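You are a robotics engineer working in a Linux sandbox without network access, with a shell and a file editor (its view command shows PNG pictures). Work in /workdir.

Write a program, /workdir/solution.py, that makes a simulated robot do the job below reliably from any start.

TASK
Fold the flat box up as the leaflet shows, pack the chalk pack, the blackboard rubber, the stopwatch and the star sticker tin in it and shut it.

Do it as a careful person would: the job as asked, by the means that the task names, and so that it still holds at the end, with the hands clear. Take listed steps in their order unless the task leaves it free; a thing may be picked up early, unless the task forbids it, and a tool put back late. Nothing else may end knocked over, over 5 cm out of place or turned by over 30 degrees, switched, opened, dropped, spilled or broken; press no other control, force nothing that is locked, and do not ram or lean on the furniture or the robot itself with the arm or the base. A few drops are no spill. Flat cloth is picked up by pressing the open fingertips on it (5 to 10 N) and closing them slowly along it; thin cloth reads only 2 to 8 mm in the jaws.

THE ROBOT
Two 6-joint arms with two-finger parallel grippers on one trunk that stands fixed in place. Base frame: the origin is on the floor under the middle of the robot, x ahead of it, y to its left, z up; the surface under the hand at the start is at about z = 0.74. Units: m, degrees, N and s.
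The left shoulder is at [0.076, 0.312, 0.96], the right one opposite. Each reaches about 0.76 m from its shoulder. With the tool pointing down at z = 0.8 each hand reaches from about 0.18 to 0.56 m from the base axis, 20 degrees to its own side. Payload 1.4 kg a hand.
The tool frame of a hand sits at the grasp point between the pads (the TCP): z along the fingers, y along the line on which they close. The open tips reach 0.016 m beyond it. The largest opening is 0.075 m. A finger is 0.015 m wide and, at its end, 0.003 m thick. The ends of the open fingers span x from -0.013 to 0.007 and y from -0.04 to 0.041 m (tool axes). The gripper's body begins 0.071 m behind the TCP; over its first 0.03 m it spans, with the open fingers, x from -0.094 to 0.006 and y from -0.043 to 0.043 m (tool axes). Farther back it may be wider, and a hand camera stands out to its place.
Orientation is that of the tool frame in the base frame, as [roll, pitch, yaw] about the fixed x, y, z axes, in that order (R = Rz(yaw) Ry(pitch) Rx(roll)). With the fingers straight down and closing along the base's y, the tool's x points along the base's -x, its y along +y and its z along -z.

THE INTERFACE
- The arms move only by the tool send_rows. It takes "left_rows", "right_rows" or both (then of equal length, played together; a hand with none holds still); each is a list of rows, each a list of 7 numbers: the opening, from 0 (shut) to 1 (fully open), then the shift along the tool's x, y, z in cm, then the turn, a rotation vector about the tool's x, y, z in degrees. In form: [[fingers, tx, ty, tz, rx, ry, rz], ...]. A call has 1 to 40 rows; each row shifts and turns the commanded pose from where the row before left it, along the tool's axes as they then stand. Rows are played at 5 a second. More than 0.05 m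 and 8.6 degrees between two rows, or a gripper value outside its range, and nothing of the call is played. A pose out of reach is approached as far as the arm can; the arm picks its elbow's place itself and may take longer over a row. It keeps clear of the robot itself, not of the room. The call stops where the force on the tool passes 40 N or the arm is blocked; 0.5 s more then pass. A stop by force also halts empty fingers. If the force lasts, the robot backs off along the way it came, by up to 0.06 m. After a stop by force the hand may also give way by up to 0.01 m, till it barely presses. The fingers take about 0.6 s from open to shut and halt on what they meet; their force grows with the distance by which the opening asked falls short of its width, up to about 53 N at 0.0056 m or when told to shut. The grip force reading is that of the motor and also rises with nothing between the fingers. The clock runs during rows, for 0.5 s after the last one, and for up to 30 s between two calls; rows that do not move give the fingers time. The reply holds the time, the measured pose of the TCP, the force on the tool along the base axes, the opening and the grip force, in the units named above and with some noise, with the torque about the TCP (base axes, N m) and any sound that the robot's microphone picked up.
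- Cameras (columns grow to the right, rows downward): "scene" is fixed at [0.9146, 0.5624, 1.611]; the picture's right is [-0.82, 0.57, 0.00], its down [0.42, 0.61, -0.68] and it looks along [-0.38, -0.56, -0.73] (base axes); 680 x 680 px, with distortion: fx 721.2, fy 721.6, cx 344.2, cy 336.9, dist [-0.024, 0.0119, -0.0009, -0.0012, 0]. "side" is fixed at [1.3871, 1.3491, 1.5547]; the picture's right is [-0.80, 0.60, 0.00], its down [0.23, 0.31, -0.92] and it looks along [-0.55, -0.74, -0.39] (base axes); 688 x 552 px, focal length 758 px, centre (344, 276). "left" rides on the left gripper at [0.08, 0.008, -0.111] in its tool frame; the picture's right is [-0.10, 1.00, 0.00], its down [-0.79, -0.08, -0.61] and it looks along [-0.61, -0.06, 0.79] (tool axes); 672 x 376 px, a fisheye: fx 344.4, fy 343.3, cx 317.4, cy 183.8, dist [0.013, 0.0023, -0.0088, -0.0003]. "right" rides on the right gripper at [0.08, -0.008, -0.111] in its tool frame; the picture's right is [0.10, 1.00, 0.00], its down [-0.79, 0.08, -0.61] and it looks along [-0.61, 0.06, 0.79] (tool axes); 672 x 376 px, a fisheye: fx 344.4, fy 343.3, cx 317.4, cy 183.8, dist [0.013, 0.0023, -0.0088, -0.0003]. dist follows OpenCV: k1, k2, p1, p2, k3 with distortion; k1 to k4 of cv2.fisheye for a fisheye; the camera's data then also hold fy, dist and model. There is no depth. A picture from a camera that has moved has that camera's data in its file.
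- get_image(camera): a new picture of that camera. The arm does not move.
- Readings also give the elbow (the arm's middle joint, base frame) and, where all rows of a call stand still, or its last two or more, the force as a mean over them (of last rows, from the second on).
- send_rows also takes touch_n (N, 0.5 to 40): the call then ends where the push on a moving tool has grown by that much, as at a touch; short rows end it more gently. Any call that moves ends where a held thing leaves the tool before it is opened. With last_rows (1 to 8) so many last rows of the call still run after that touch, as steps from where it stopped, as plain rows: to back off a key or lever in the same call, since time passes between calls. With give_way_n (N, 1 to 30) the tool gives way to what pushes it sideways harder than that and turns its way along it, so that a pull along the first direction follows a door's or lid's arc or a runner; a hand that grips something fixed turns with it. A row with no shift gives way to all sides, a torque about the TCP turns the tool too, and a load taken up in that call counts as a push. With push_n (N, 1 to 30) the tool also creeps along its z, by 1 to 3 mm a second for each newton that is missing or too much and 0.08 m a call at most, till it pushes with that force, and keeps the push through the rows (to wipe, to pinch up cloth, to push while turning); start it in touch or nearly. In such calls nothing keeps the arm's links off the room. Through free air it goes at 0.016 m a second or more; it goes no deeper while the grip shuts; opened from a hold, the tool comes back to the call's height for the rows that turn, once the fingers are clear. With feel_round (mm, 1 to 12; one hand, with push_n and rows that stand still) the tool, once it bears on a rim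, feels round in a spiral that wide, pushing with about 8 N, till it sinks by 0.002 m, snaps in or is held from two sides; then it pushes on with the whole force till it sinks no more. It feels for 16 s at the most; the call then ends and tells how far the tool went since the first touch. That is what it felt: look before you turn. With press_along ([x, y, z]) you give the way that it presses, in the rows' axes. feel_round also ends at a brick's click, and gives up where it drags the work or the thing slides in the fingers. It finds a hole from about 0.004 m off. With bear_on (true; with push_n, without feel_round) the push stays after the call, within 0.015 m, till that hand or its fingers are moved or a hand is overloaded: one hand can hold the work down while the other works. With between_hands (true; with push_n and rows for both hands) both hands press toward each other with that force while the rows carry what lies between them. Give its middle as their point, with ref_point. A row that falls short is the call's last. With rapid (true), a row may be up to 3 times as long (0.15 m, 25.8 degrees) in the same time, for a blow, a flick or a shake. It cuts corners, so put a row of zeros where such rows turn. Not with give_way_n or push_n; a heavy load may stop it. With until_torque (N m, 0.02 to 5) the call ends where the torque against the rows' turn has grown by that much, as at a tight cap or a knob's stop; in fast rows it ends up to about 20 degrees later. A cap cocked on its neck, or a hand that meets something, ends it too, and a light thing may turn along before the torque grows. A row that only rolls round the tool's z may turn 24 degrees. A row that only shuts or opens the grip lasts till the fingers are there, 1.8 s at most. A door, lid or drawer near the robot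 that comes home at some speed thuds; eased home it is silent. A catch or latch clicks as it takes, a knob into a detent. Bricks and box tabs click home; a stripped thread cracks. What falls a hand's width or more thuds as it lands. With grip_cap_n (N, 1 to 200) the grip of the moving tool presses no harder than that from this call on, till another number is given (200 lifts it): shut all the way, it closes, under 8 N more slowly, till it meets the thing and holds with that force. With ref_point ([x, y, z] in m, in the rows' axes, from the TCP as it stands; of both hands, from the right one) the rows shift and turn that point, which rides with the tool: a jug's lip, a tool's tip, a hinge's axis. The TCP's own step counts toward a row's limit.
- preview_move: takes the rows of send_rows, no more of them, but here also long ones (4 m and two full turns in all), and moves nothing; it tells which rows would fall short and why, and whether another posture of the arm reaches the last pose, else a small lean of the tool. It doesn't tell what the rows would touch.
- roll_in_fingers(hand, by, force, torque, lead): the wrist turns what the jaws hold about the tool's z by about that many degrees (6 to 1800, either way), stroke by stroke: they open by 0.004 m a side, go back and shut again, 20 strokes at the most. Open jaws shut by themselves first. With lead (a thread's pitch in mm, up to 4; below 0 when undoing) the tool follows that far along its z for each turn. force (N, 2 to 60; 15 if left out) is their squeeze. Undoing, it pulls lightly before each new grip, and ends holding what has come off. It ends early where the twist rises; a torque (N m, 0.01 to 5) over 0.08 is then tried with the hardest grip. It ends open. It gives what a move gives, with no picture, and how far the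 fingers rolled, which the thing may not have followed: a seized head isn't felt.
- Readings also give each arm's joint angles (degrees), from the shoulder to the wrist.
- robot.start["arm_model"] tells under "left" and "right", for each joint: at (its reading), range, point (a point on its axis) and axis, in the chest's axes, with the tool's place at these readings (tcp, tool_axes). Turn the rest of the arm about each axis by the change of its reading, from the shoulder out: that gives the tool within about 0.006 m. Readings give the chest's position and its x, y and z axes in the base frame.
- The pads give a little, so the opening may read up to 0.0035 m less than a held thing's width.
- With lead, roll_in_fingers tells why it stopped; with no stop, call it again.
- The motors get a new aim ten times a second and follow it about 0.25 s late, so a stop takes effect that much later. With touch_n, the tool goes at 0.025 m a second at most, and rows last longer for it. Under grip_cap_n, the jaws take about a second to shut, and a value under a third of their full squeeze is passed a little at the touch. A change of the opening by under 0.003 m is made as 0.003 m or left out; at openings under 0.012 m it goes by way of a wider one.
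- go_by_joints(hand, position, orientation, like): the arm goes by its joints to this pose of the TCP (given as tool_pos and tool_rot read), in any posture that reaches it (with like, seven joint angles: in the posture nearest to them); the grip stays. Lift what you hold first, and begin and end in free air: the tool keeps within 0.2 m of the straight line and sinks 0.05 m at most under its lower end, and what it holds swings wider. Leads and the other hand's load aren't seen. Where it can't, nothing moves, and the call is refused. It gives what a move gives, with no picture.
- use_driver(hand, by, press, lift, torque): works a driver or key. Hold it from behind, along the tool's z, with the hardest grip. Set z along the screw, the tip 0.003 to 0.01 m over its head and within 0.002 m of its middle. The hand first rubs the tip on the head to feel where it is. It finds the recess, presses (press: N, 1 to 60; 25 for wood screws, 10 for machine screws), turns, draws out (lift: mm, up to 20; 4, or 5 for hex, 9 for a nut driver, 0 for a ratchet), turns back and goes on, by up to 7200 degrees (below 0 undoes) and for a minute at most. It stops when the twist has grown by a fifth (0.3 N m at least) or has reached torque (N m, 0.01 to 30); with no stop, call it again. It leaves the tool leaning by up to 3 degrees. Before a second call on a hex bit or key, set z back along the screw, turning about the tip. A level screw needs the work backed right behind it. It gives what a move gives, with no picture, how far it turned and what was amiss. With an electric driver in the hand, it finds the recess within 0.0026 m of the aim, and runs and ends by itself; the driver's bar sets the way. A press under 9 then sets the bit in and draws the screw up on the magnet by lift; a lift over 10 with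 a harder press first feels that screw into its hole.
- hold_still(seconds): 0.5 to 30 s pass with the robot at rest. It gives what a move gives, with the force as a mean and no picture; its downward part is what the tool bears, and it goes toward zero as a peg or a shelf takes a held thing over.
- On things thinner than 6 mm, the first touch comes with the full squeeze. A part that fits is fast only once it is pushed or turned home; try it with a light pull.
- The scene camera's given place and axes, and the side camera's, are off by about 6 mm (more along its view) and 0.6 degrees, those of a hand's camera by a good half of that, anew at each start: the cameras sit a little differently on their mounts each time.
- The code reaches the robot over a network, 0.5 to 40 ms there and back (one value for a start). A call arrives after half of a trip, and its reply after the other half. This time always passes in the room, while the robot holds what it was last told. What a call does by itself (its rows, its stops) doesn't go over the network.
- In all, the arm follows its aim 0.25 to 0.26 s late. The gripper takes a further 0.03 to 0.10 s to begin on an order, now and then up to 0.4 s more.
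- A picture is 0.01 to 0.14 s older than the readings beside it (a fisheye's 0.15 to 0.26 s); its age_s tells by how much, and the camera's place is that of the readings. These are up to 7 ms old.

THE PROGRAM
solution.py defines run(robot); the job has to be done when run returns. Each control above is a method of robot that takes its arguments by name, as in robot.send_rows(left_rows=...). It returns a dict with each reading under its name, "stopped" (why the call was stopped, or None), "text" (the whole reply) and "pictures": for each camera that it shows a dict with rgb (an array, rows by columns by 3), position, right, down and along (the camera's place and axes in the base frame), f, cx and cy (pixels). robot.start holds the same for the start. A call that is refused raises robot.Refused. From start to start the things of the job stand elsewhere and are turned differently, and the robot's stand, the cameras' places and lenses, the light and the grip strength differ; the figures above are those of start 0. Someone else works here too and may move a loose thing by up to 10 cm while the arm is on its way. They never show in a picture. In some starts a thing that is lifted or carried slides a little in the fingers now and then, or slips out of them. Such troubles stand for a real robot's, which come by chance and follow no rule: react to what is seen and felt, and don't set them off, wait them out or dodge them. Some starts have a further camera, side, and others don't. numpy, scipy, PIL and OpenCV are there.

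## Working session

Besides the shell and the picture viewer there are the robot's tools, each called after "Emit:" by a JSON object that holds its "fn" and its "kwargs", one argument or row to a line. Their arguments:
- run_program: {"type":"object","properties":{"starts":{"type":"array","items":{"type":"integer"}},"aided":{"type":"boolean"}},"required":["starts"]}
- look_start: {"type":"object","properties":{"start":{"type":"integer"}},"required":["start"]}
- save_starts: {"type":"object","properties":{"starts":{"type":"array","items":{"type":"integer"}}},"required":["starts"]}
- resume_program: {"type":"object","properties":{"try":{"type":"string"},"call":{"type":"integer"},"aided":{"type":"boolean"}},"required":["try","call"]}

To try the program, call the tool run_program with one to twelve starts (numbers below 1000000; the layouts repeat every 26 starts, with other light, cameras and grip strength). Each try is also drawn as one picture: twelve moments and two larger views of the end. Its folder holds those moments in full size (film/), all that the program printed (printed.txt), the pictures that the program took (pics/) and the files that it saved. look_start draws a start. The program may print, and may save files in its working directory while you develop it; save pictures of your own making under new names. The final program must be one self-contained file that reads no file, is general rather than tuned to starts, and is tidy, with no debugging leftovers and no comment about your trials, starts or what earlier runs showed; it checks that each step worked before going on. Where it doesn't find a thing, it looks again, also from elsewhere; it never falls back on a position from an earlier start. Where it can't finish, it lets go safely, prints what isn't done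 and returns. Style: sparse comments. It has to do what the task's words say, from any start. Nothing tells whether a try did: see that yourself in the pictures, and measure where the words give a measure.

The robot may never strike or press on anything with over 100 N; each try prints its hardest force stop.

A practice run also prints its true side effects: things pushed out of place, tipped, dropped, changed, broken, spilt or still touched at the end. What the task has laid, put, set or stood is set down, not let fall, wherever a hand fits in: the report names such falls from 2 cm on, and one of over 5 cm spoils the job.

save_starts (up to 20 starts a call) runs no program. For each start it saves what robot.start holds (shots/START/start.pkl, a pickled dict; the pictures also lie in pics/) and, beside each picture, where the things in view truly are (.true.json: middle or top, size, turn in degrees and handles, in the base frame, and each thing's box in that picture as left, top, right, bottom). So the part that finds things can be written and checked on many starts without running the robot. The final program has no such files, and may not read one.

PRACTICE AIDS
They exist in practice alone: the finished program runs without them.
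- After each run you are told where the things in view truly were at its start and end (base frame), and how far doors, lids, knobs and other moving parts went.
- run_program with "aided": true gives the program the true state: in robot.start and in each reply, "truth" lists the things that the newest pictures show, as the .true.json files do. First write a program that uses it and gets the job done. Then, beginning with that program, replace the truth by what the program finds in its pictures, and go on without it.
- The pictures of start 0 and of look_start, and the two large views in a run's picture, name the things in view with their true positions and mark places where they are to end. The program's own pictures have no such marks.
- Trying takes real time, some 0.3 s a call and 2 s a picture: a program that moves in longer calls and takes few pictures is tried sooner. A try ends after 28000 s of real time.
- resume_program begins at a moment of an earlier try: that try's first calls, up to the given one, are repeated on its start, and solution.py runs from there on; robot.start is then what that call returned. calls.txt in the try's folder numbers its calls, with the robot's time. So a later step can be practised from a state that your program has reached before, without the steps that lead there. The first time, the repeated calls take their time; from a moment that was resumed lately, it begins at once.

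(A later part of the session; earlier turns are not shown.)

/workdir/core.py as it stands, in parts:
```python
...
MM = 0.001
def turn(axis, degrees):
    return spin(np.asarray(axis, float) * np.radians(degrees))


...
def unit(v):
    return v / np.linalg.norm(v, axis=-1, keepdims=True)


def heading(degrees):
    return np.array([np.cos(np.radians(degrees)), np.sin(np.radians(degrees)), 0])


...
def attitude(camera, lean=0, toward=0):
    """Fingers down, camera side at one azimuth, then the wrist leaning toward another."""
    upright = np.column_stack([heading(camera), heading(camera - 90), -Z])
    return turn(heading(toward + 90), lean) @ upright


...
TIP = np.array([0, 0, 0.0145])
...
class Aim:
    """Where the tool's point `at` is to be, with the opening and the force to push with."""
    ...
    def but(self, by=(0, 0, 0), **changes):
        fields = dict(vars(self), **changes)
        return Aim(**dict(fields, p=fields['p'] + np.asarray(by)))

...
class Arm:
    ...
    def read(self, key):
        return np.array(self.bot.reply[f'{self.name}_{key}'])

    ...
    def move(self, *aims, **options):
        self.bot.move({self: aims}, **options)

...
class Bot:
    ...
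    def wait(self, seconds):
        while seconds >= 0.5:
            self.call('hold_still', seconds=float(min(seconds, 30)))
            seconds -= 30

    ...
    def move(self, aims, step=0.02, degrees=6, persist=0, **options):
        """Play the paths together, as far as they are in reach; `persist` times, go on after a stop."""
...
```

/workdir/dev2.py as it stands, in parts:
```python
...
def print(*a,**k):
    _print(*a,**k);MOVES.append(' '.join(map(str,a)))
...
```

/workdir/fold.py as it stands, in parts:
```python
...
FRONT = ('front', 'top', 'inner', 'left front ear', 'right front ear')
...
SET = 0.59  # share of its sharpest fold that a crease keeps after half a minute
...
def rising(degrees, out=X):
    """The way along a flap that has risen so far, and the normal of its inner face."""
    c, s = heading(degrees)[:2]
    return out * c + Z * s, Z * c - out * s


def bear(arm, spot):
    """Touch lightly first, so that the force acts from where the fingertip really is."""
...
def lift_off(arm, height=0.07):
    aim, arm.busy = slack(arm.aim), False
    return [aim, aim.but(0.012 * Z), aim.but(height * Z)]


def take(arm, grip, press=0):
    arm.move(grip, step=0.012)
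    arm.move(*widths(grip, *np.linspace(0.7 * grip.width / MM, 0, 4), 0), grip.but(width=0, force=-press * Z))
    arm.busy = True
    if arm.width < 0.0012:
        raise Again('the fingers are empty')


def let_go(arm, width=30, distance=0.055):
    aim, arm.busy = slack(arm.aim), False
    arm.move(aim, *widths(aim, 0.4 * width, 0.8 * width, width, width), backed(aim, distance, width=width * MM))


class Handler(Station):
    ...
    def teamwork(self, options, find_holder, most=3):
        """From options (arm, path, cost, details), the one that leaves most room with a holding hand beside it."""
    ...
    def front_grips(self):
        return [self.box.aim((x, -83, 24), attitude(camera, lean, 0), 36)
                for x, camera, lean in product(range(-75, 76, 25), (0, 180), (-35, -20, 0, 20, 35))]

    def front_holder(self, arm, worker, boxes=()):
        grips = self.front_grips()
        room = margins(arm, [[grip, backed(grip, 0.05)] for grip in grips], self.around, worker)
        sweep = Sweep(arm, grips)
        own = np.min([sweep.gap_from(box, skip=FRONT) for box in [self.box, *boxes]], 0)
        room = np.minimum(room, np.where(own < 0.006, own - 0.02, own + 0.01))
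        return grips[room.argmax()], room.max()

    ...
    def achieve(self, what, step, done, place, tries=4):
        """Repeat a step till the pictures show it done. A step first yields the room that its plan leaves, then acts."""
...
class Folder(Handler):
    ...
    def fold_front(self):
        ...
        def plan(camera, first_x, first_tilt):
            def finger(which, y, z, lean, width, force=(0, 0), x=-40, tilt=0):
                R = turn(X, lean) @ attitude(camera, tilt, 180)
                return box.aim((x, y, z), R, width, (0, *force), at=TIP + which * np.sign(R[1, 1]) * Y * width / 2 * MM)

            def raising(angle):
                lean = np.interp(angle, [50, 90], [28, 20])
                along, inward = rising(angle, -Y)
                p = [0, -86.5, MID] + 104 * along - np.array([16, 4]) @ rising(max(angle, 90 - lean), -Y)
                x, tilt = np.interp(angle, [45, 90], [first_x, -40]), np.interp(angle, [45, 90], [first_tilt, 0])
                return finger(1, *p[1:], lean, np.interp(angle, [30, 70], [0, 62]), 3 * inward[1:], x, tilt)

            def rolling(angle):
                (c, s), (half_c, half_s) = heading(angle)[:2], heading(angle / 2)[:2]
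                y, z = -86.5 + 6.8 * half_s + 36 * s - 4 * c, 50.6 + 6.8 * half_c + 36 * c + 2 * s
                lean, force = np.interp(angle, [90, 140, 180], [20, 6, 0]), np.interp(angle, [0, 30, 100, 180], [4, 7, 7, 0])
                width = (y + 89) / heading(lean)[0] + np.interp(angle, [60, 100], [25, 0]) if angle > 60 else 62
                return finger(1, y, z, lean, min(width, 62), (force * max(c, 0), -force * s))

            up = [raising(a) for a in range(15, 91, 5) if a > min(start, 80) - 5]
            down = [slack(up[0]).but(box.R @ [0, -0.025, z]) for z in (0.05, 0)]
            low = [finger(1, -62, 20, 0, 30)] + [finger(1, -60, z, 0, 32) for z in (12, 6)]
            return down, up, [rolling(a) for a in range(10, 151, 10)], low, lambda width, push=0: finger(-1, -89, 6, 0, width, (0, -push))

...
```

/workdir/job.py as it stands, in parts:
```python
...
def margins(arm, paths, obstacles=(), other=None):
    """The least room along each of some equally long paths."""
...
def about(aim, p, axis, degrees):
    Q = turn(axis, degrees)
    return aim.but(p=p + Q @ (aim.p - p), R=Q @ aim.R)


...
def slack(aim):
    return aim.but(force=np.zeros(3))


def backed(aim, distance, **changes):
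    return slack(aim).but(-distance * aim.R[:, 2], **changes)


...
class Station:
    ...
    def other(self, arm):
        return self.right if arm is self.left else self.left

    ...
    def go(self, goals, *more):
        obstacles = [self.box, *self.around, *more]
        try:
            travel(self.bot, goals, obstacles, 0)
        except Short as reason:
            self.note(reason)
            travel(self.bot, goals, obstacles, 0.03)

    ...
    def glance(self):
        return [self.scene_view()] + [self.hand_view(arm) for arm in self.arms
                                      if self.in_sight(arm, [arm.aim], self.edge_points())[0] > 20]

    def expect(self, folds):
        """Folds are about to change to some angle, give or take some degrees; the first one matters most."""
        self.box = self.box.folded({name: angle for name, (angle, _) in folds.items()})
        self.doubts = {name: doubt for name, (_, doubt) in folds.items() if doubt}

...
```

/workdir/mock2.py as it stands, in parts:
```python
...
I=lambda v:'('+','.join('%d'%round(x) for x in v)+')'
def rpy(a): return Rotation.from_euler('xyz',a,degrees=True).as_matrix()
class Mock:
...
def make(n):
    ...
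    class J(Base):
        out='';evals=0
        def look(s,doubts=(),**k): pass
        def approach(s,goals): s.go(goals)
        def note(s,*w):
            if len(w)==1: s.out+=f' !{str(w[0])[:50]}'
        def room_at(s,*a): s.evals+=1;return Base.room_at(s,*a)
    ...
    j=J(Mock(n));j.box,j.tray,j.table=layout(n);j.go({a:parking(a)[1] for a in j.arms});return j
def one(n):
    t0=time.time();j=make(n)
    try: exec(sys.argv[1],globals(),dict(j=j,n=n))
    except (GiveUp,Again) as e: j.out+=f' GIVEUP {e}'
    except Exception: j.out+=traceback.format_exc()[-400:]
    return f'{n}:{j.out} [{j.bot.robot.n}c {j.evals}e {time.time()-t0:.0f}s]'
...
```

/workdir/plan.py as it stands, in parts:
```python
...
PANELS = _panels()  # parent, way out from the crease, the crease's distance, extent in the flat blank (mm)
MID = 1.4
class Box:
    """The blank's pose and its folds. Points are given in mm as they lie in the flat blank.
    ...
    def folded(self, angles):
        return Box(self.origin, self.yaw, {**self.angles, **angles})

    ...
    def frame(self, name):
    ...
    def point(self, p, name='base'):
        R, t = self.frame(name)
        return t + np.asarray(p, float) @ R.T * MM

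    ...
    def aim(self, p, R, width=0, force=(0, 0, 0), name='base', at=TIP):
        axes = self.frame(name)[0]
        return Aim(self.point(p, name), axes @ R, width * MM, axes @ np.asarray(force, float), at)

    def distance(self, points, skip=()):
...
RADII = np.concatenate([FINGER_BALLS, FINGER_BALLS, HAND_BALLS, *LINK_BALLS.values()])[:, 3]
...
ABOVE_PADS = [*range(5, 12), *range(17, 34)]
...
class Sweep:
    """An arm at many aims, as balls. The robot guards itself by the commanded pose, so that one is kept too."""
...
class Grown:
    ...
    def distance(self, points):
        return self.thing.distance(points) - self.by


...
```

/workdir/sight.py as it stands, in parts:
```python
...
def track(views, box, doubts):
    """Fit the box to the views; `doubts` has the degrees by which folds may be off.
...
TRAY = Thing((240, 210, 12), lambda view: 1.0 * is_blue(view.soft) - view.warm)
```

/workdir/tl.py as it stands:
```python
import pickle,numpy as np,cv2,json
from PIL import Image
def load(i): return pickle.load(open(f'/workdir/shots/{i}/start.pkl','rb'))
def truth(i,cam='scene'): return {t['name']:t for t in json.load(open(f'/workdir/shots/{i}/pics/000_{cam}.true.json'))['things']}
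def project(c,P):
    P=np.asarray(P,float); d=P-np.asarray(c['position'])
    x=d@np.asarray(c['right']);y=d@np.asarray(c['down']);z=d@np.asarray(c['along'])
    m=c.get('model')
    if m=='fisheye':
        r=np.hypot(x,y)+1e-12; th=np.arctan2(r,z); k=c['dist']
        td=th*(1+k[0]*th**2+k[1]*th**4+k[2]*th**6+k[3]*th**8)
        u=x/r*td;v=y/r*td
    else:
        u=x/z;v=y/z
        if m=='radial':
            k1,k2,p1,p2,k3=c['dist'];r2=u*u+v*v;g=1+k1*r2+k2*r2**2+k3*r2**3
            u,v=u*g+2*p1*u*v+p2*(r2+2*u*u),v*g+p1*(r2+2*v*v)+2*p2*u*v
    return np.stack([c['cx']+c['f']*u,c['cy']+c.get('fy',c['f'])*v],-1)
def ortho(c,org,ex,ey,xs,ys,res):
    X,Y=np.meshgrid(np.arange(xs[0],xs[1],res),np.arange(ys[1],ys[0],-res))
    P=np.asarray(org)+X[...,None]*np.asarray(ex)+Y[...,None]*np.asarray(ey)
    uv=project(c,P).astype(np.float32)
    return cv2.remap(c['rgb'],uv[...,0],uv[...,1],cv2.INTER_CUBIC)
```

```bash
cd /workdir && python - <<'E'
s=open('fold.py').read()
s=s.replace("lambda width, push=0: finger(-1, -89, 6, 0, width, (0, -push))","lambda width, push=3: finger(-1, max(-88.5, -83.5 - width / 2), 6, 0, width, (0, -push))")
open('fold.py','w').write(s)
E
cat > lid.py <<'E'


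# ---------------------------------------------------------------- back wall and lid

BACK_PLACE = (0.35, -0.125, -108)
FLAP_PLACES = {'left wing': (0.324, -0.121, -88), 'right wing': (0.35, -0.13, -128), 'tuck': (0.35, -0.13, -128)}
CREASING_PLACE = (0.335, -0.12, -95)
SHUTTING_PLACE = (0.355, -0.12, -96)
NEARLY_SHUT = 157


def swing(box):
    return box.angles['back'] + box.angles['lid']


def swung(box, angle, share=0.77):
    """The box with its lid at this angle from the table; the back wall takes a share of the change till it is upright."""
    back = min(90, box.angles['back'] + (angle - swing(box)) * share)
    return box.folded({'back': back, 'lid': angle - back})


def clear(arm, paths, stages, skip=()):
    """How far each path keeps the hand, its pads apart, from the box as it stands at each of its aims."""
    balls = Sweep(arm, [aim for path in paths for aim in path]).balls[:, ABOVE_PADS].reshape(len(paths), len(stages), -1, 3)
    return np.min([(stage.distance(balls[:, i], skip) - RADII[ABOVE_PADS]).min(1) for i, stage in enumerate(stages)], 0)


def clamping(box, s, flip, out, first_lean, last_lean):
    """A fingertip on a wing as the lid swings over. The right hand is open, so that its other finger lands on the lid."""
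    name = 'right wing' if s > 0 else 'left wing'
    shut = swung(box, NEARLY_SHUT).folded({name: 92})
    reach = shut.point((72, 182, 0), 'lid') - shut.point((114.5, 246, 0), name)

    def at(angle, wing, force=0, gap=0):
        stage = swung(box, angle).folded({name: wing})
        inward = stage.frame(name)[0][:, 2]
        z = box.R @ unit(np.r_[np.tan(np.radians([-s * out, np.interp(angle, [60, 140], [first_lean, last_lean])])), -1])
        tip = stage.point((s * 114.5, 246, s - 1.5 - gap), name) - box.R @ Y * np.interp(angle, [100, 150], [0, 0.005])
        drive = box.R @ [0, np.interp(angle, [60, 100], [0, -0.7]), np.interp(angle, [75, 100, 125, 150], [0, -2, -2, -2.5])]
        push = (inward * force + drive) * (force > 0)
        if s < 0:
            x = unit(np.cross(inward, z))
            x *= np.sign(x @ box.R @ Y) * flip
            return Aim(tip, np.column_stack([x, np.cross(z, x), z]), 0, push)
        across, width = unit(unit(reach) + Z * np.interp(angle, [60, 120], [0.25, 0])), np.linalg.norm(reach)
        z = unit(z - (z @ across) * across)
        way = -np.sign(np.cross(across, z) @ box.R @ X)
        return Aim(tip, np.column_stack([np.cross(way * across, z), way * across, z]), width, push, (0.006, -way * width / 2, 0.0135))
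    return at


class Lidder(Folder):
    def with_front_held(self, options, stages):
        return self.teamwork(options, lambda arm, worker, _: self.front_holder(arm, worker, stages))

    def raise_back(self):
        """Lift the box by its front to get a finger under the lid, and fold up the back wall with the lid."""
        box, angles = self.box, (10, 25, 40, 55, 70, 85, 100, 108, 115)

        def stage(angle):
            return box.folded({'back': min(angle, 90), 'lid': max(angle - 90, 0)})

        def plan(camera, y, toward, lean):
            R = box.R @ attitude(camera + toward, lean, toward)

            def at(where, share=1):
                x, z = np.interp(swing(where), [10, 80], [120, 105]), np.interp(swing(where), [10, 80], [-12, -5])
                force = share * np.interp(swing(where), [20, 80, 110], [1.5, 2, 3]) * where.frame('lid')[0][:, 2]
                return Aim(where.point((x, y, z), 'lid'), R, 0, force)

            under = Aim(box.point((120, y, 7)), R)
            down = [at(box.folded({'back': back, 'lid': 13}), share) for back, share in ((90, 0.5), (70, 0.4), (50, 0), (35, 0))]
            return under.but(box.R @ X * 0.04), under, [at(stage(a)) for a in angles], down + [down[-1].but(box.R @ [0.05, 0, 0.04])]

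        plans = [plan(*choice) for choice in product(range(0, 360, 90), (200, 240), (0, 25), (35, 45))]
        gaps = clear(self.right, [up for _, _, up, _ in plans], [stage(a) for a in angles])
        options = [(self.right, [parts[0], *parts[2][::2], parts[3][-1]], max(-gap, 0), parts) for parts, gap in zip(plans, gaps)]
        room, arm, (beside, under, up, down), grip = self.with_front_held(options, [stage(115)])
        yield room
        self.approach({self.left: backed(grip, 0.05), arm: beside.but(0.07 * Z)})
        take(self.left, grip)
        arm.move(beside)
        held = slack(self.left.aim)
        self.left.move(about(held, box.point((0, -86.5, 0)), box.R @ X, 8).but(0.03 * Z))
        arm.move(under)
        self.expect({'back': (40, 25), 'lid': (12, 10)})
        self.left.move(held, held.but(force=-12 * Z))
        arm.move(*up)
        self.bot.wait(8)
        arm.move(*down)
        let_go(self.left)

    def fold_flap(self, name):
        """Take a wing or the tuck flap by its faces and bend it well over, swinging the lid where that makes room."""
        box, now, out = self.box, self.box.angles[name], PANELS[name][1]
        arm = self.left if 'left' in name else self.right
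        if name == 'tuck':
            spots, along, slants, swings = [(-20, 318), (20, 318)], X, range(30, 106, 15), (-20, 0, 20)
        else:
            spots, along, slants, swings = [(117 * out[0], y) for y in (225, 250)], Y, (40, 55, 70, 90), (0, 20, 40)
        grips = []
        for spot, slant, flip in product(spots, slants, (1, -1)):
            z = -heading(slant)[:2] @ [along, out]
            grips.append(((*spot, MID), np.column_stack([np.cross(flip * Z, z), flip * Z, z])))
        options = []
        for top, change in product((136, 128, 119), swings):
            stages = [swung(box, swing(box) + change * t, 0.7).folded({name: now + (top - now) * t}) for t in np.linspace(0, 1, 6)]
            stages.append(box.folded({name: SET * top}))
            paths = [[stage.aim(*grip, name=name) for stage in stages] for grip in grips]
            for grip, path, gap in zip(grips, paths, clear(arm, paths, stages, [name])):
                cost = 5e-5 * abs(change) + 4e-4 * (136 - top) + 2 * max(-0.001 - gap, 0)
                ends = [backed(path[i], 0.035, width=0.05) for i in (0, -1)]
                options.append((arm, path[::2] + path[5:6] + ends, cost, (grip, top, change)))
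        room, _, (grip, top, change), hold = self.with_front_held(options, [swung(box, swing(box) + max(swings))])
        yield room

        def at(angle, share):
            return swung(box, swing(box) + change * share, 0.7).folded({name: angle}).aim(*grip, name=name)

        first = at(now, 0).but(width=0.05)
        self.approach({arm: backed(first, 0.035), self.other(arm): backed(hold, 0.05)})
        take(self.other(arm), hold, 6)
        self.expect({name: (now, 20), 'back': (box.angles['back'], 8), 'lid': (box.angles['lid'], 6)})
        take(arm, first)
        self.expect({name: (SET * top, 45), 'back': (box.angles['back'], 8), 'lid': (box.angles['lid'], 6)})
        arm.move(*[at(now + (top - now) * t, t) for t in np.linspace(0, 1, 16)])
        self.bot.wait(20)
        arm.move(*[at(top * (SET + (1 - SET) * t), t) for t in np.linspace(1, 0, 7)])
        let_go(arm, 40, 0.035)
        let_go(self.other(arm))

    def crease_lid(self, top=131):
        """Push the lid well past upright and hold it there, so that it springs back less once it is shut."""
        box, start = self.box, swing(self.box)

        def plan(camera, x):
            def at(angle, force=0, gap=0):
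                lean = np.interp(angle, [46, 90, 120], [25, 0, -5])
                along, inward = box.R @ rising(max(angle, 90 + lean), Y)[0], box.R @ rising(max(angle, 90 + lean), Y)[1]
                depth, off = np.interp(angle, [110, 170], [22, 55]), np.interp(angle, [90, 140], [5.5, 1]) + gap
                p = swung(box, angle, 1).point((x, 299, 0), 'lid') - (depth * along + off * inward) * MM
                return Aim(p, box.R @ attitude(camera, lean, -90), 0, force * inward)
            return at

        options = []
        for camera, x in product((0, 180), (35, 50, 70)):
            at = plan(camera, x)
            options.append((self.right, [at(start, 0, 15).but(0.04 * Z)] + [at(a) for a in np.linspace(start, top, 5)], 0, at))
        room, arm, at, hold = self.with_front_held(options, [swung(box, top)])
        yield room
        self.approach({arm: at(start, 0, 15).but(0.04 * Z), self.left: backed(hold, 0.05)})
        take(self.left, hold, 6)
        self.expect({'back': (46, 12), 'lid': (20, 10)})
        arm.move(at(start, 0, 15), *[at(a, 2) for a in np.linspace(start, top, 12)])
        self.bot.wait(25)
        self.goes['crease'] += 1
        arm.move(*[at(a, 1) for a in np.linspace(top, 80, 8)], at(70), at(65, 0, 10), at(65, 0, 10).but(0.05 * Z))
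        let_go(self.left)

    def shut_lid(self):
        """Swing the lid over between two fingertips that press its wings in, then tuck its flap in and press it home."""
        box, start, plans, rooms = self.box, swing(self.box), {}, []
        wings = {arm: box.angles[f'{arm.name} wing'] for arm in self.arms}
        for arm in self.arms:
            choices = [c for c in product((1, -1), (20, 30), (0, 15, 30, 42), (0, 10, 20)) if c[3] <= c[2]]
            options = [clamping(box, -arm.side, *choice) for choice in choices]
            paths = [[at(start, wings[arm], 0, 30)] + [at(a, 92, 10) for a in np.linspace(start, NEARLY_SHUT, 6)] for at in options]
            room = margins(arm, paths, self.around)
            best = np.argmax(np.minimum(room, 0.02) - [5e-5 * sum(choice[1:]) for choice in choices])
            plans[arm] = options[best]
            rooms.append(room[best])
        yield min(rooms)
        self.approach({arm: at(start, wings[arm]).but(box.R @ X * -arm.side * 0.035) for arm, at in plans.items()})
        angles = [a for a in (65, 72, 80, 90, 100, 110, 118, 126, 134, 142, 150, NEARLY_SHUT) if a > start]
        over = [(a, np.interp(a, [90, 120], [86, 93]), np.interp(a, [80, 120, 142, 158], [5, 8, 8, 6])) for a in angles]
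        self.expect_lid_open()
        self.bot.move({arm: [at(start, wings[arm], 0, 6), at(start, wings[arm]), at(start, 80, 3), at(start, 86, 5),
                             *[at(*stage) for stage in over]] for arm, at in plans.items()}, step=0.04)
        self.left.busy = self.right.busy = True
        guess = swung(box, NEARLY_SHUT - 3).folded({'left wing': 92, 'right wing': 92, 'tuck': box.angles['tuck']})
        self.box, share, _ = track(self.glance(), Box(box.origin - box.R @ Y * 0.012, box.yaw, guess.angles), {'lid': 8, 'tuck': 10})
        self.note('nearly shut', share)
        try:
            self.tuck_in()
        finally:
            self.expect({'lid': (65, 35), 'back': (70, 25), 'tuck': (80, 15), 'left wing': (82, 12), 'right wing': (82, 12)})

    def expect_lid_open(self):
        self.expect({'back': (55, 25), 'lid': (30, 25), **{name: (self.box.angles[name], 10) for name in FLAP_PLACES}})

    def tuck_in(self, x=-20):
        """The right hand holds the lid down while the left one, as a blade, guides the flap in behind the front wall."""
        left, right, box = self.left, self.right, self.box
        forward, start = -box.R @ Y, box.angles['lid']
        rear = np.array([0, -right.aim.at[1], TIP[2]])
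        hold = Aim(right.tip(rear), right.aim.R, right.aim.width, -5 * Z, rear)
        right.move(hold.but(force=right.aim.force * [1, 1, 0] - 5 * Z))
        hold, away, left.busy = hold.but(R=turn(Z, 15) @ hold.R), slack(left.aim), False
        self.bot.move({right: [right.aim.but(force=-5 * Z), hold], left: [away, away.but(-0.025 * box.R @ X)]})

        def blade(R, y, z, force=0):
            return box.aim((x, y, z), R, 0, (0, force, 0))

        turns = [attitude(camera, lean, -90) for camera, lean in product((0, 180), (15, 10, 5, 0))]
        room = margins(left, [[blade(R, -103, 70), blade(R, -70, 70, 4), blade(R, -75, 56, 4)] for R in turns], [], Sweep(right, [hold]))
        R = turns[np.argmax(np.minimum(room, 0.015) - [0, 0.0015, 0.003, 0.0045] * 2)]
        self.go({left: blade(R, -103, 70)})
        self.bot.move({left: [blade(R, -92, 70), blade(R, -82, 70, 2), blade(R, -71, 70, 4)],
                       right: [hold, hold.but(force=forward - 5 * Z), hold.but(force=2.5 * forward - 6 * Z)]})
        for lid, y, z in ((68, -72, 67), (75, -73, 61), (82, -75, 56)):
            down = hold.but(-0.042 * np.radians(lid - start) * Z, force=2.5 * forward - np.interp(lid - start, [0, 8], [6, 13]) * Z)
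            self.bot.move({left: [blade(R, y, z, 4)], right: [down]})
        away = slack(left.aim)
        self.bot.move({left: [away, away.but(0.012 * forward + 0.005 * Z)], right: [down.but(force=-12 * Z)]})
        top = box.aim((x, -57, 53), attitude(180 * (R[0, 0] < 0)), 0, -15 * Z)
        left.move(away.but(0.012 * forward + 0.04 * Z), slack(top).but(0.04 * Z))
        bear(left, top)
        right.move(*lift_off(right))
        self.bot.wait(10)
        left.move(*lift_off(left))

    def lid_flaps(self):
        self.achieve('folding up the back wall', self.raise_back, lambda now: now['back'] + now['lid'] > 42, BACK_PLACE)
        for name, place in FLAP_PLACES.items():
            self.achieve(f'folding in the {name}', lambda: self.fold_flap(name), lambda now: now[name] > 63, place)

    def close(self):
        self.achieve('creasing the lid', self.crease_lid, lambda now: self.goes['crease'], CREASING_PLACE)
        self.achieve('shutting the lid', self.shut_lid, lambda now: now['back'] + now['lid'] > 174, SHUTTING_PLACE)
E
cat >> mock2.py <<'E'
E
python - <<'E'
s=open('/workdir/mock2.py').read()
s=s.replace("def one(n):","""WALLS={**dict.fromkeys(FRONT+('left side','right side','left back ear','right back ear'),90)}
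def walled(j): j.box=Box([.383,-.155,.74],-132).folded(WALLS)
def one(n):""").replace("        def look(s,doubts=(),**k): pass\n","        def look(s,doubts=(),**k):\n            if 'lid' in s.doubts and s.box.angles['lid']==65: s.box=s.box.folded({'lid':90,'back':90})\n        def glance(s): return []\n")
s=s.replace("def rpy(a)","def track(v,box,d): return box,1,{}\ndef rpy(a)").replace("            if len(w)==1:","            if len(w)==1 and 'nearly' not in str(w[0]):")
open('/workdir/mock2.py','w').write(s)
E
export OMP_NUM_THREADS=1 OPENBLAS_NUM_THREADS=1; timeout 570 python mock2.py 'walled(j);j.lid_flaps();j.close()' 14 1 6 19 20 5 | cut -c1-420
```

```text
14: |bwc 20(350,-125,-111) |lwc 9(374,-131,-91) |rwc 20(350,-130,-128) |t 15 |clc !no room for the arms !no room for the arms !no room for the arms !no room for the arms -22(335,-120,-104) GIVEUP creasing the lid [148c 184e 15s]
1: |bwc 20(340,-175,-126) |lwcc 6(304,-111,-85) |rwc 17(330,-140,-131) |t 12 |clc !no room for the arms !no room for the arms !no room for the arms !no room for the arms -22(285,-90,-104) GIVEUP creasing the lid [164c 207e 20s]
6: |bwc 20(350,-125,-108) |lwc 10(324,-101,-82) |rwc 20(350,-130,-128) |t 15 |clc !no room for the arms !no room for the arms !no room for the arms !no room for the arms -22(355,-120,-104) GIVEUP creasing the lid [148c 179e 15s]
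19: |bwc 20(390,-145,-111) |lwc 5(414,-141,-91) |rwc 20(410,-140,-128) |tc 20(430,-170,-140) |clc !no room for the arms !no room for the arms !no room for the arms !no room for the arms -22(405,-150,-98) GIVEUP creasing the lid [160c 243e 22s]
20: |bwc 20(340,-175,-126) |lwc 13(344,-101,-85) |rwc 20(350,-130,-128) |t 15 |clc !no room for the arms !no room for the arms !no room for the arms !no room for the arms -22(355,-120,-104) GIVEUP creasing the lid [148c 186e 16s]
5: |bwc 20(350,-155,-120) |lwccc 1(324,-141,-82) |rwc 20(350,-130,-128) |t 15 |clc !no room for the arms !no room for the arms !no room for the arms !no room for the arms -22(325,-140,-104) GIVEUP creasing the lid [172c 265e 26s]
```

```bash
cd /workdir && sed -i 's/product(range(-75, 76, 25), (0, 180), (-35, -20, 0, 20, 35))\]/product(range(-75, 76, 25), (0, 180), (-45, -35, -20, 0, 20, 35, 45))]/' fold.py && sed -i 's/        return grips\[room.argmax()\], room.max()/        best = np.argmax(np.minimum(room, 0.025) - [1e-4 * lean_of(grip) for grip in grips])\n        return grips[best], room[best]/' fold.py && sed -i 's/self.with_front_held(options, \[swung(box, top)\])/self.with_front_held(options, [swung(box, top - 6)])/' lid.py && cat > sc.py <<'E'
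import sys;sys.argv=['','']
from mock2 import *
LID={'back':41,'lid':13}
ST={'back':({},lambda j:j.raise_back()),'lw':(LID,lambda j:j.fold_flap('left wing')),'rw':({**LID,'left wing':72},lambda j:j.fold_flap('right wing')),
'tk':({**LID,'left wing':72,'right wing':76},lambda j:j.fold_flap('tuck')),'cr':({**LID,'left wing':72,'right wing':76,'tuck':72},lambda j:j.crease_lid()),'sh':({'back':46,'lid':20,'left wing':72,'right wing':76,'tuck':72},lambda j:j.shut_lid())}
def f(k):
    j=make(6);j.tray=TRAY.at((.9,.9,.74),0);out=k+'\n';a,st=ST[k]
    for yaw in(-70,-85,-100,-115,-130):
        out+=f'{yaw:5}'
        for x in(.31,.35,.39):
            out+=' |'
            for y in(-.04,-.08,-.12,-.16):
                j.box=Box([x,y,.74],yaw).folded({**WALLS,**a});out+=f'{1000*next(st(j)):4.0f}'
        out+='\n'
    return out
with Pool(2) as p: print(*p.map(f,ST),sep='')
E
export OMP_NUM_THREADS=1 OPENBLAS_NUM_THREADS=1; timeout 570 python sc.py
```

```text
back
  -70 | -21  -6 -11 -21 | -93 -96 -82 -71 |-174-174-184-202
  -85 |  15  15  15  13 |  15  12  13  -0 | -75 -79 -94 -81
 -100 |  20  20  20  20 |  20  20  20  19 |  20  19  15  15
 -115 |  20  20  20  20 |  20  20  20  20 |  20  20  20  20
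 -130 |  20  20  20  20 |  20  20  20  20 |  20  20  20  20
lw
  -70 |  18  12 -11 -26 |  20   6  11 -43 |  20   9 -32-115
  -85 |  14   7   1  -4 |   4  14   9 -36 |   4  13  20 -48
 -100 |-108-120  -1 -19 |-204-212 -10  -4 |-341-356  -7 -57
 -115 |-339-371-414-467 |-483-515-557-610 |-637-669-711-763
 -130 |-603-656-719-792 |-759-812-874-947 |-925-977-1040-1113
rw
  -70 |-230-235-252-279 |-369-374-391-417 |-518-523-539-566
  -85 |-102-110-107-124 |-125-144-176-218 |-253-274-306-348
 -100 | -11 -38 -65 -89 | -37 -73-101-113 |-101-109-103-125
 -115 |  20  20  -8 -27 |  20  19 -13 -41 |  20  15 -23 -73
 -130 |  20  20  20   7 |  20  19  20  13 |  20  20  20  20
tk
  -70 |-409-384-365-355 |-562-536-517-506 |-724-697-678-667
  -85 |-188-192-200-215 |-330-333-341-356 |-481-484-492-507
 -100 |  -5 -11 -40 -68 | -67 -98-133-173 |-199-230-265-306
 -115 |  18  20   1   3 |  20 -27  -2 -13 | -37 -14 -13 -74
 -130 |  16   9   3   3 |  20  20  20  20 |  20  20  20  11
cr
  -70 |   5   3   0   2 |-110 -67 -28  10 |-225-181-140 -97
  -85 |   6  10   4   4 |  10  20  20  20 |-117 -84 -61 -47
 -100 |  15  20  20  20 |   2  19  20  20 | -11   1  14  20
 -115 |  20  20  20  20 |  20  20  20  20 | -28  14  18  20
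 -130 |  20  20  20  20 |  20  20  20  20 |  18  20  20  20
sh
  -70 | -35  12  19  20 |-152-122-100 -88 |-279-248-227-214
  -85 |  24  21  25  20 |  11  19  20  20 |-124-106 -98 -99
 -100 |  45  51  36  30 |  30  22  32  23 |  21  21  21  24
 -115 |  17  25  25  29 |  21  30  45  24 |  24  32  12 -66
 -130 | -34 -10   5 -29 | -26  -3 -53-120 | -40 -95-108-116
```

```bash
cd /workdir; ls -la; wc -l core.py plan.py sight.py job.py fold.py lid.py dev2.py mock2.py; cat mk.sh
```

```text
total 24392
drwxr-xr-x  7 agent agent     4096 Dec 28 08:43 .
drwxr-xr-x 22 root  root      4096 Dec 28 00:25 ..
-rw-r--r--  1 agent agent     1117 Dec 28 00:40 a1.py
-rw-r--r--  1 agent agent     1473 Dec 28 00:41 a2.py
-rw-r--r--  1 agent agent      777 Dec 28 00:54 a3.py
-rw-r--r--  1 agent agent     2056 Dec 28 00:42 cal0.py
-rw-r--r--  1 agent agent      485 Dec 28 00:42 cal14.pkl
-rw-r--r--  1 agent agent      687 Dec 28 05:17 cal14b.pkl
-rw-r--r--  1 agent agent    12115 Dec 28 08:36 core.py
-rw-r--r--  1 agent agent     5690 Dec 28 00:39 dev.py
-rw-r--r--  1 agent agent     7346 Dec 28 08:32 dev2.py
-rw-r--r--  1 agent agent     3943 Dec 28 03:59 devbot.py
-rw-r--r--  1 agent agent     1508 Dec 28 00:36 e1.py
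-rw-r--r--  1 agent agent     1006 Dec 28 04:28 e10.py
-rw-r--r--  1 agent agent      770 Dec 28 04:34 e11.py
-rw-r--r--  1 agent agent      704 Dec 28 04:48 e12.py
-rw-r--r--  1 agent agent      884 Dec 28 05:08 e13.py
-rw-r--r--  1 agent agent     1372 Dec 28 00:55 e2.py
-rw-r--r--  1 agent agent     1434 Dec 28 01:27 e3.py
-rw-r--r--  1 agent agent     1612 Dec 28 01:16 e4.py
-rw-r--r--  1 agent agent     1185 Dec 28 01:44 e5.py
-rw-r--r--  1 agent agent     1172 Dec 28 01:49 e6.py
-rw-r--r--  1 agent agent     1614 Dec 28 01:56 e7.py
-rw-r--r--  1 agent agent      272 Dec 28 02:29 e8.py
-rw-r--r--  1 agent agent      500 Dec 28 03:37 e9.py
-rw-r--r--  1 agent agent     5186 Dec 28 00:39 fit0.py
-rw-r--r--  1 agent agent     2207 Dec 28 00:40 fit1.py
-rw-r--r--  1 agent agent 24410506 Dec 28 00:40 fit14.pkl
-rw-r--r--  1 agent agent     3169 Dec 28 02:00 fitcol.py
-rw-r--r--  1 agent agent     1670 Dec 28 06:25 fitcol2.py
-rw-r--r--  1 agent agent     4699 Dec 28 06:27 fitcol3.py
-rw-r--r--  1 agent agent    25955 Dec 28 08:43 fold.py
-rw-r--r--  1 agent agent    10946 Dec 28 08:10 job.py
-rw-r--r--  1 agent agent     1590 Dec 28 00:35 kin0.py
-rw-r--r--  1 agent agent      804 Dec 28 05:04 lay.py
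-rw-r--r--  1 agent agent     1737 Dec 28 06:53 lg.py
-rw-r--r--  1 agent agent     4100 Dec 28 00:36 lib0.py
-rw-r--r--  1 agent agent     5877 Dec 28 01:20 lib1.py
-rw-r--r--  1 agent agent    13531 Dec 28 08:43 lid.py
-rwxr-xr-x  1 agent agent      130 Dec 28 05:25 mk.sh
-rw-r--r--  1 agent agent     2331 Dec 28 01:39 mock.py
-rw-r--r--  1 agent agent     4228 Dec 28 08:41 mock2.py
-rw-r--r--  1 agent agent     1190 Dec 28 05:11 mos.py
-rw-r--r--  1 agent agent    11199 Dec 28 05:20 old_core.py
-rw-r--r--  1 agent agent     9055 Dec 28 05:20 old_plan.py
drwxr-xr-x  2 agent agent     4096 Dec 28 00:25 pics
-rw-r--r--  1 agent agent    10367 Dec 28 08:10 plan.py
drwxr-xr-x 74 agent agent     4096 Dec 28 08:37 runs
-rw-r--r--  1 agent agent      881 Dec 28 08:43 sc.py
-rw-r--r--  1 agent agent     1804 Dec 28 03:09 scan1.py
-rw-r--r--  1 agent agent     1369 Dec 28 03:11 scan2.py
-rw-r--r--  1 agent agent     1062 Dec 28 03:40 scan3.py
-rw-r--r--  1 agent agent     1728 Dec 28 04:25 scan4.py
-rw-r--r--  1 agent agent     1699 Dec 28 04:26 scan5.py
-rw-r--r--  1 agent agent     1015 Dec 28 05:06 scan6.py
-rw-r--r--  1 agent agent     1195 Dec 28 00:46 sheet.py
drwxr-xr-x 28 agent agent     4096 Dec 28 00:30 shots
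-rw-r--r--  1 agent agent      591 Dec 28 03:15 show.py
-rw-r--r--  1 agent agent    24644 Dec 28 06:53 sight.py
-rw-r--r--  1 agent agent    91443 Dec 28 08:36 solution.py
-rw-r--r--  1 agent agent     1257 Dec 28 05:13 st1.py
drwxr-xr-x  3 agent agent     4096 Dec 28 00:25 start0
-rw-r--r--  1 agent agent    38923 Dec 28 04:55 steps.py
-rw-r--r--  1 agent agent      319 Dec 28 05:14 t1.py
-rw-r--r--  1 agent agent     1148 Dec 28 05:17 t2.py
-rw-r--r--  1 agent agent      617 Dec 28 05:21 t3.py
-rw-r--r--  1 agent agent     1179 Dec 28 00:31 tl.py
drwxr-xr-x  2 agent agent     4096 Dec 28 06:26 v
-rw-r--r--  1 agent agent     1452 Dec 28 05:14 vt.py
-rw-r--r--  1 agent agent      154 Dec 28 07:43 x1.py
-rw-r--r--  1 agent agent      189 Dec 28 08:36 x2.py
-rw-r--r--  1 agent agent     2995 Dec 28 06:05 x3.py
   302 core.py
   218 plan.py
   480 sight.py
   244 job.py
   470 fold.py
   229 lid.py
   105 dev2.py
    71 mock2.py
  2119 total
#!/bin/bash
cd /workdir; cat core.py plan.py sight.py job.py fold.py $(ls lid.py pack.py 2>/dev/null) dev2.py $1.py > solution.py
```

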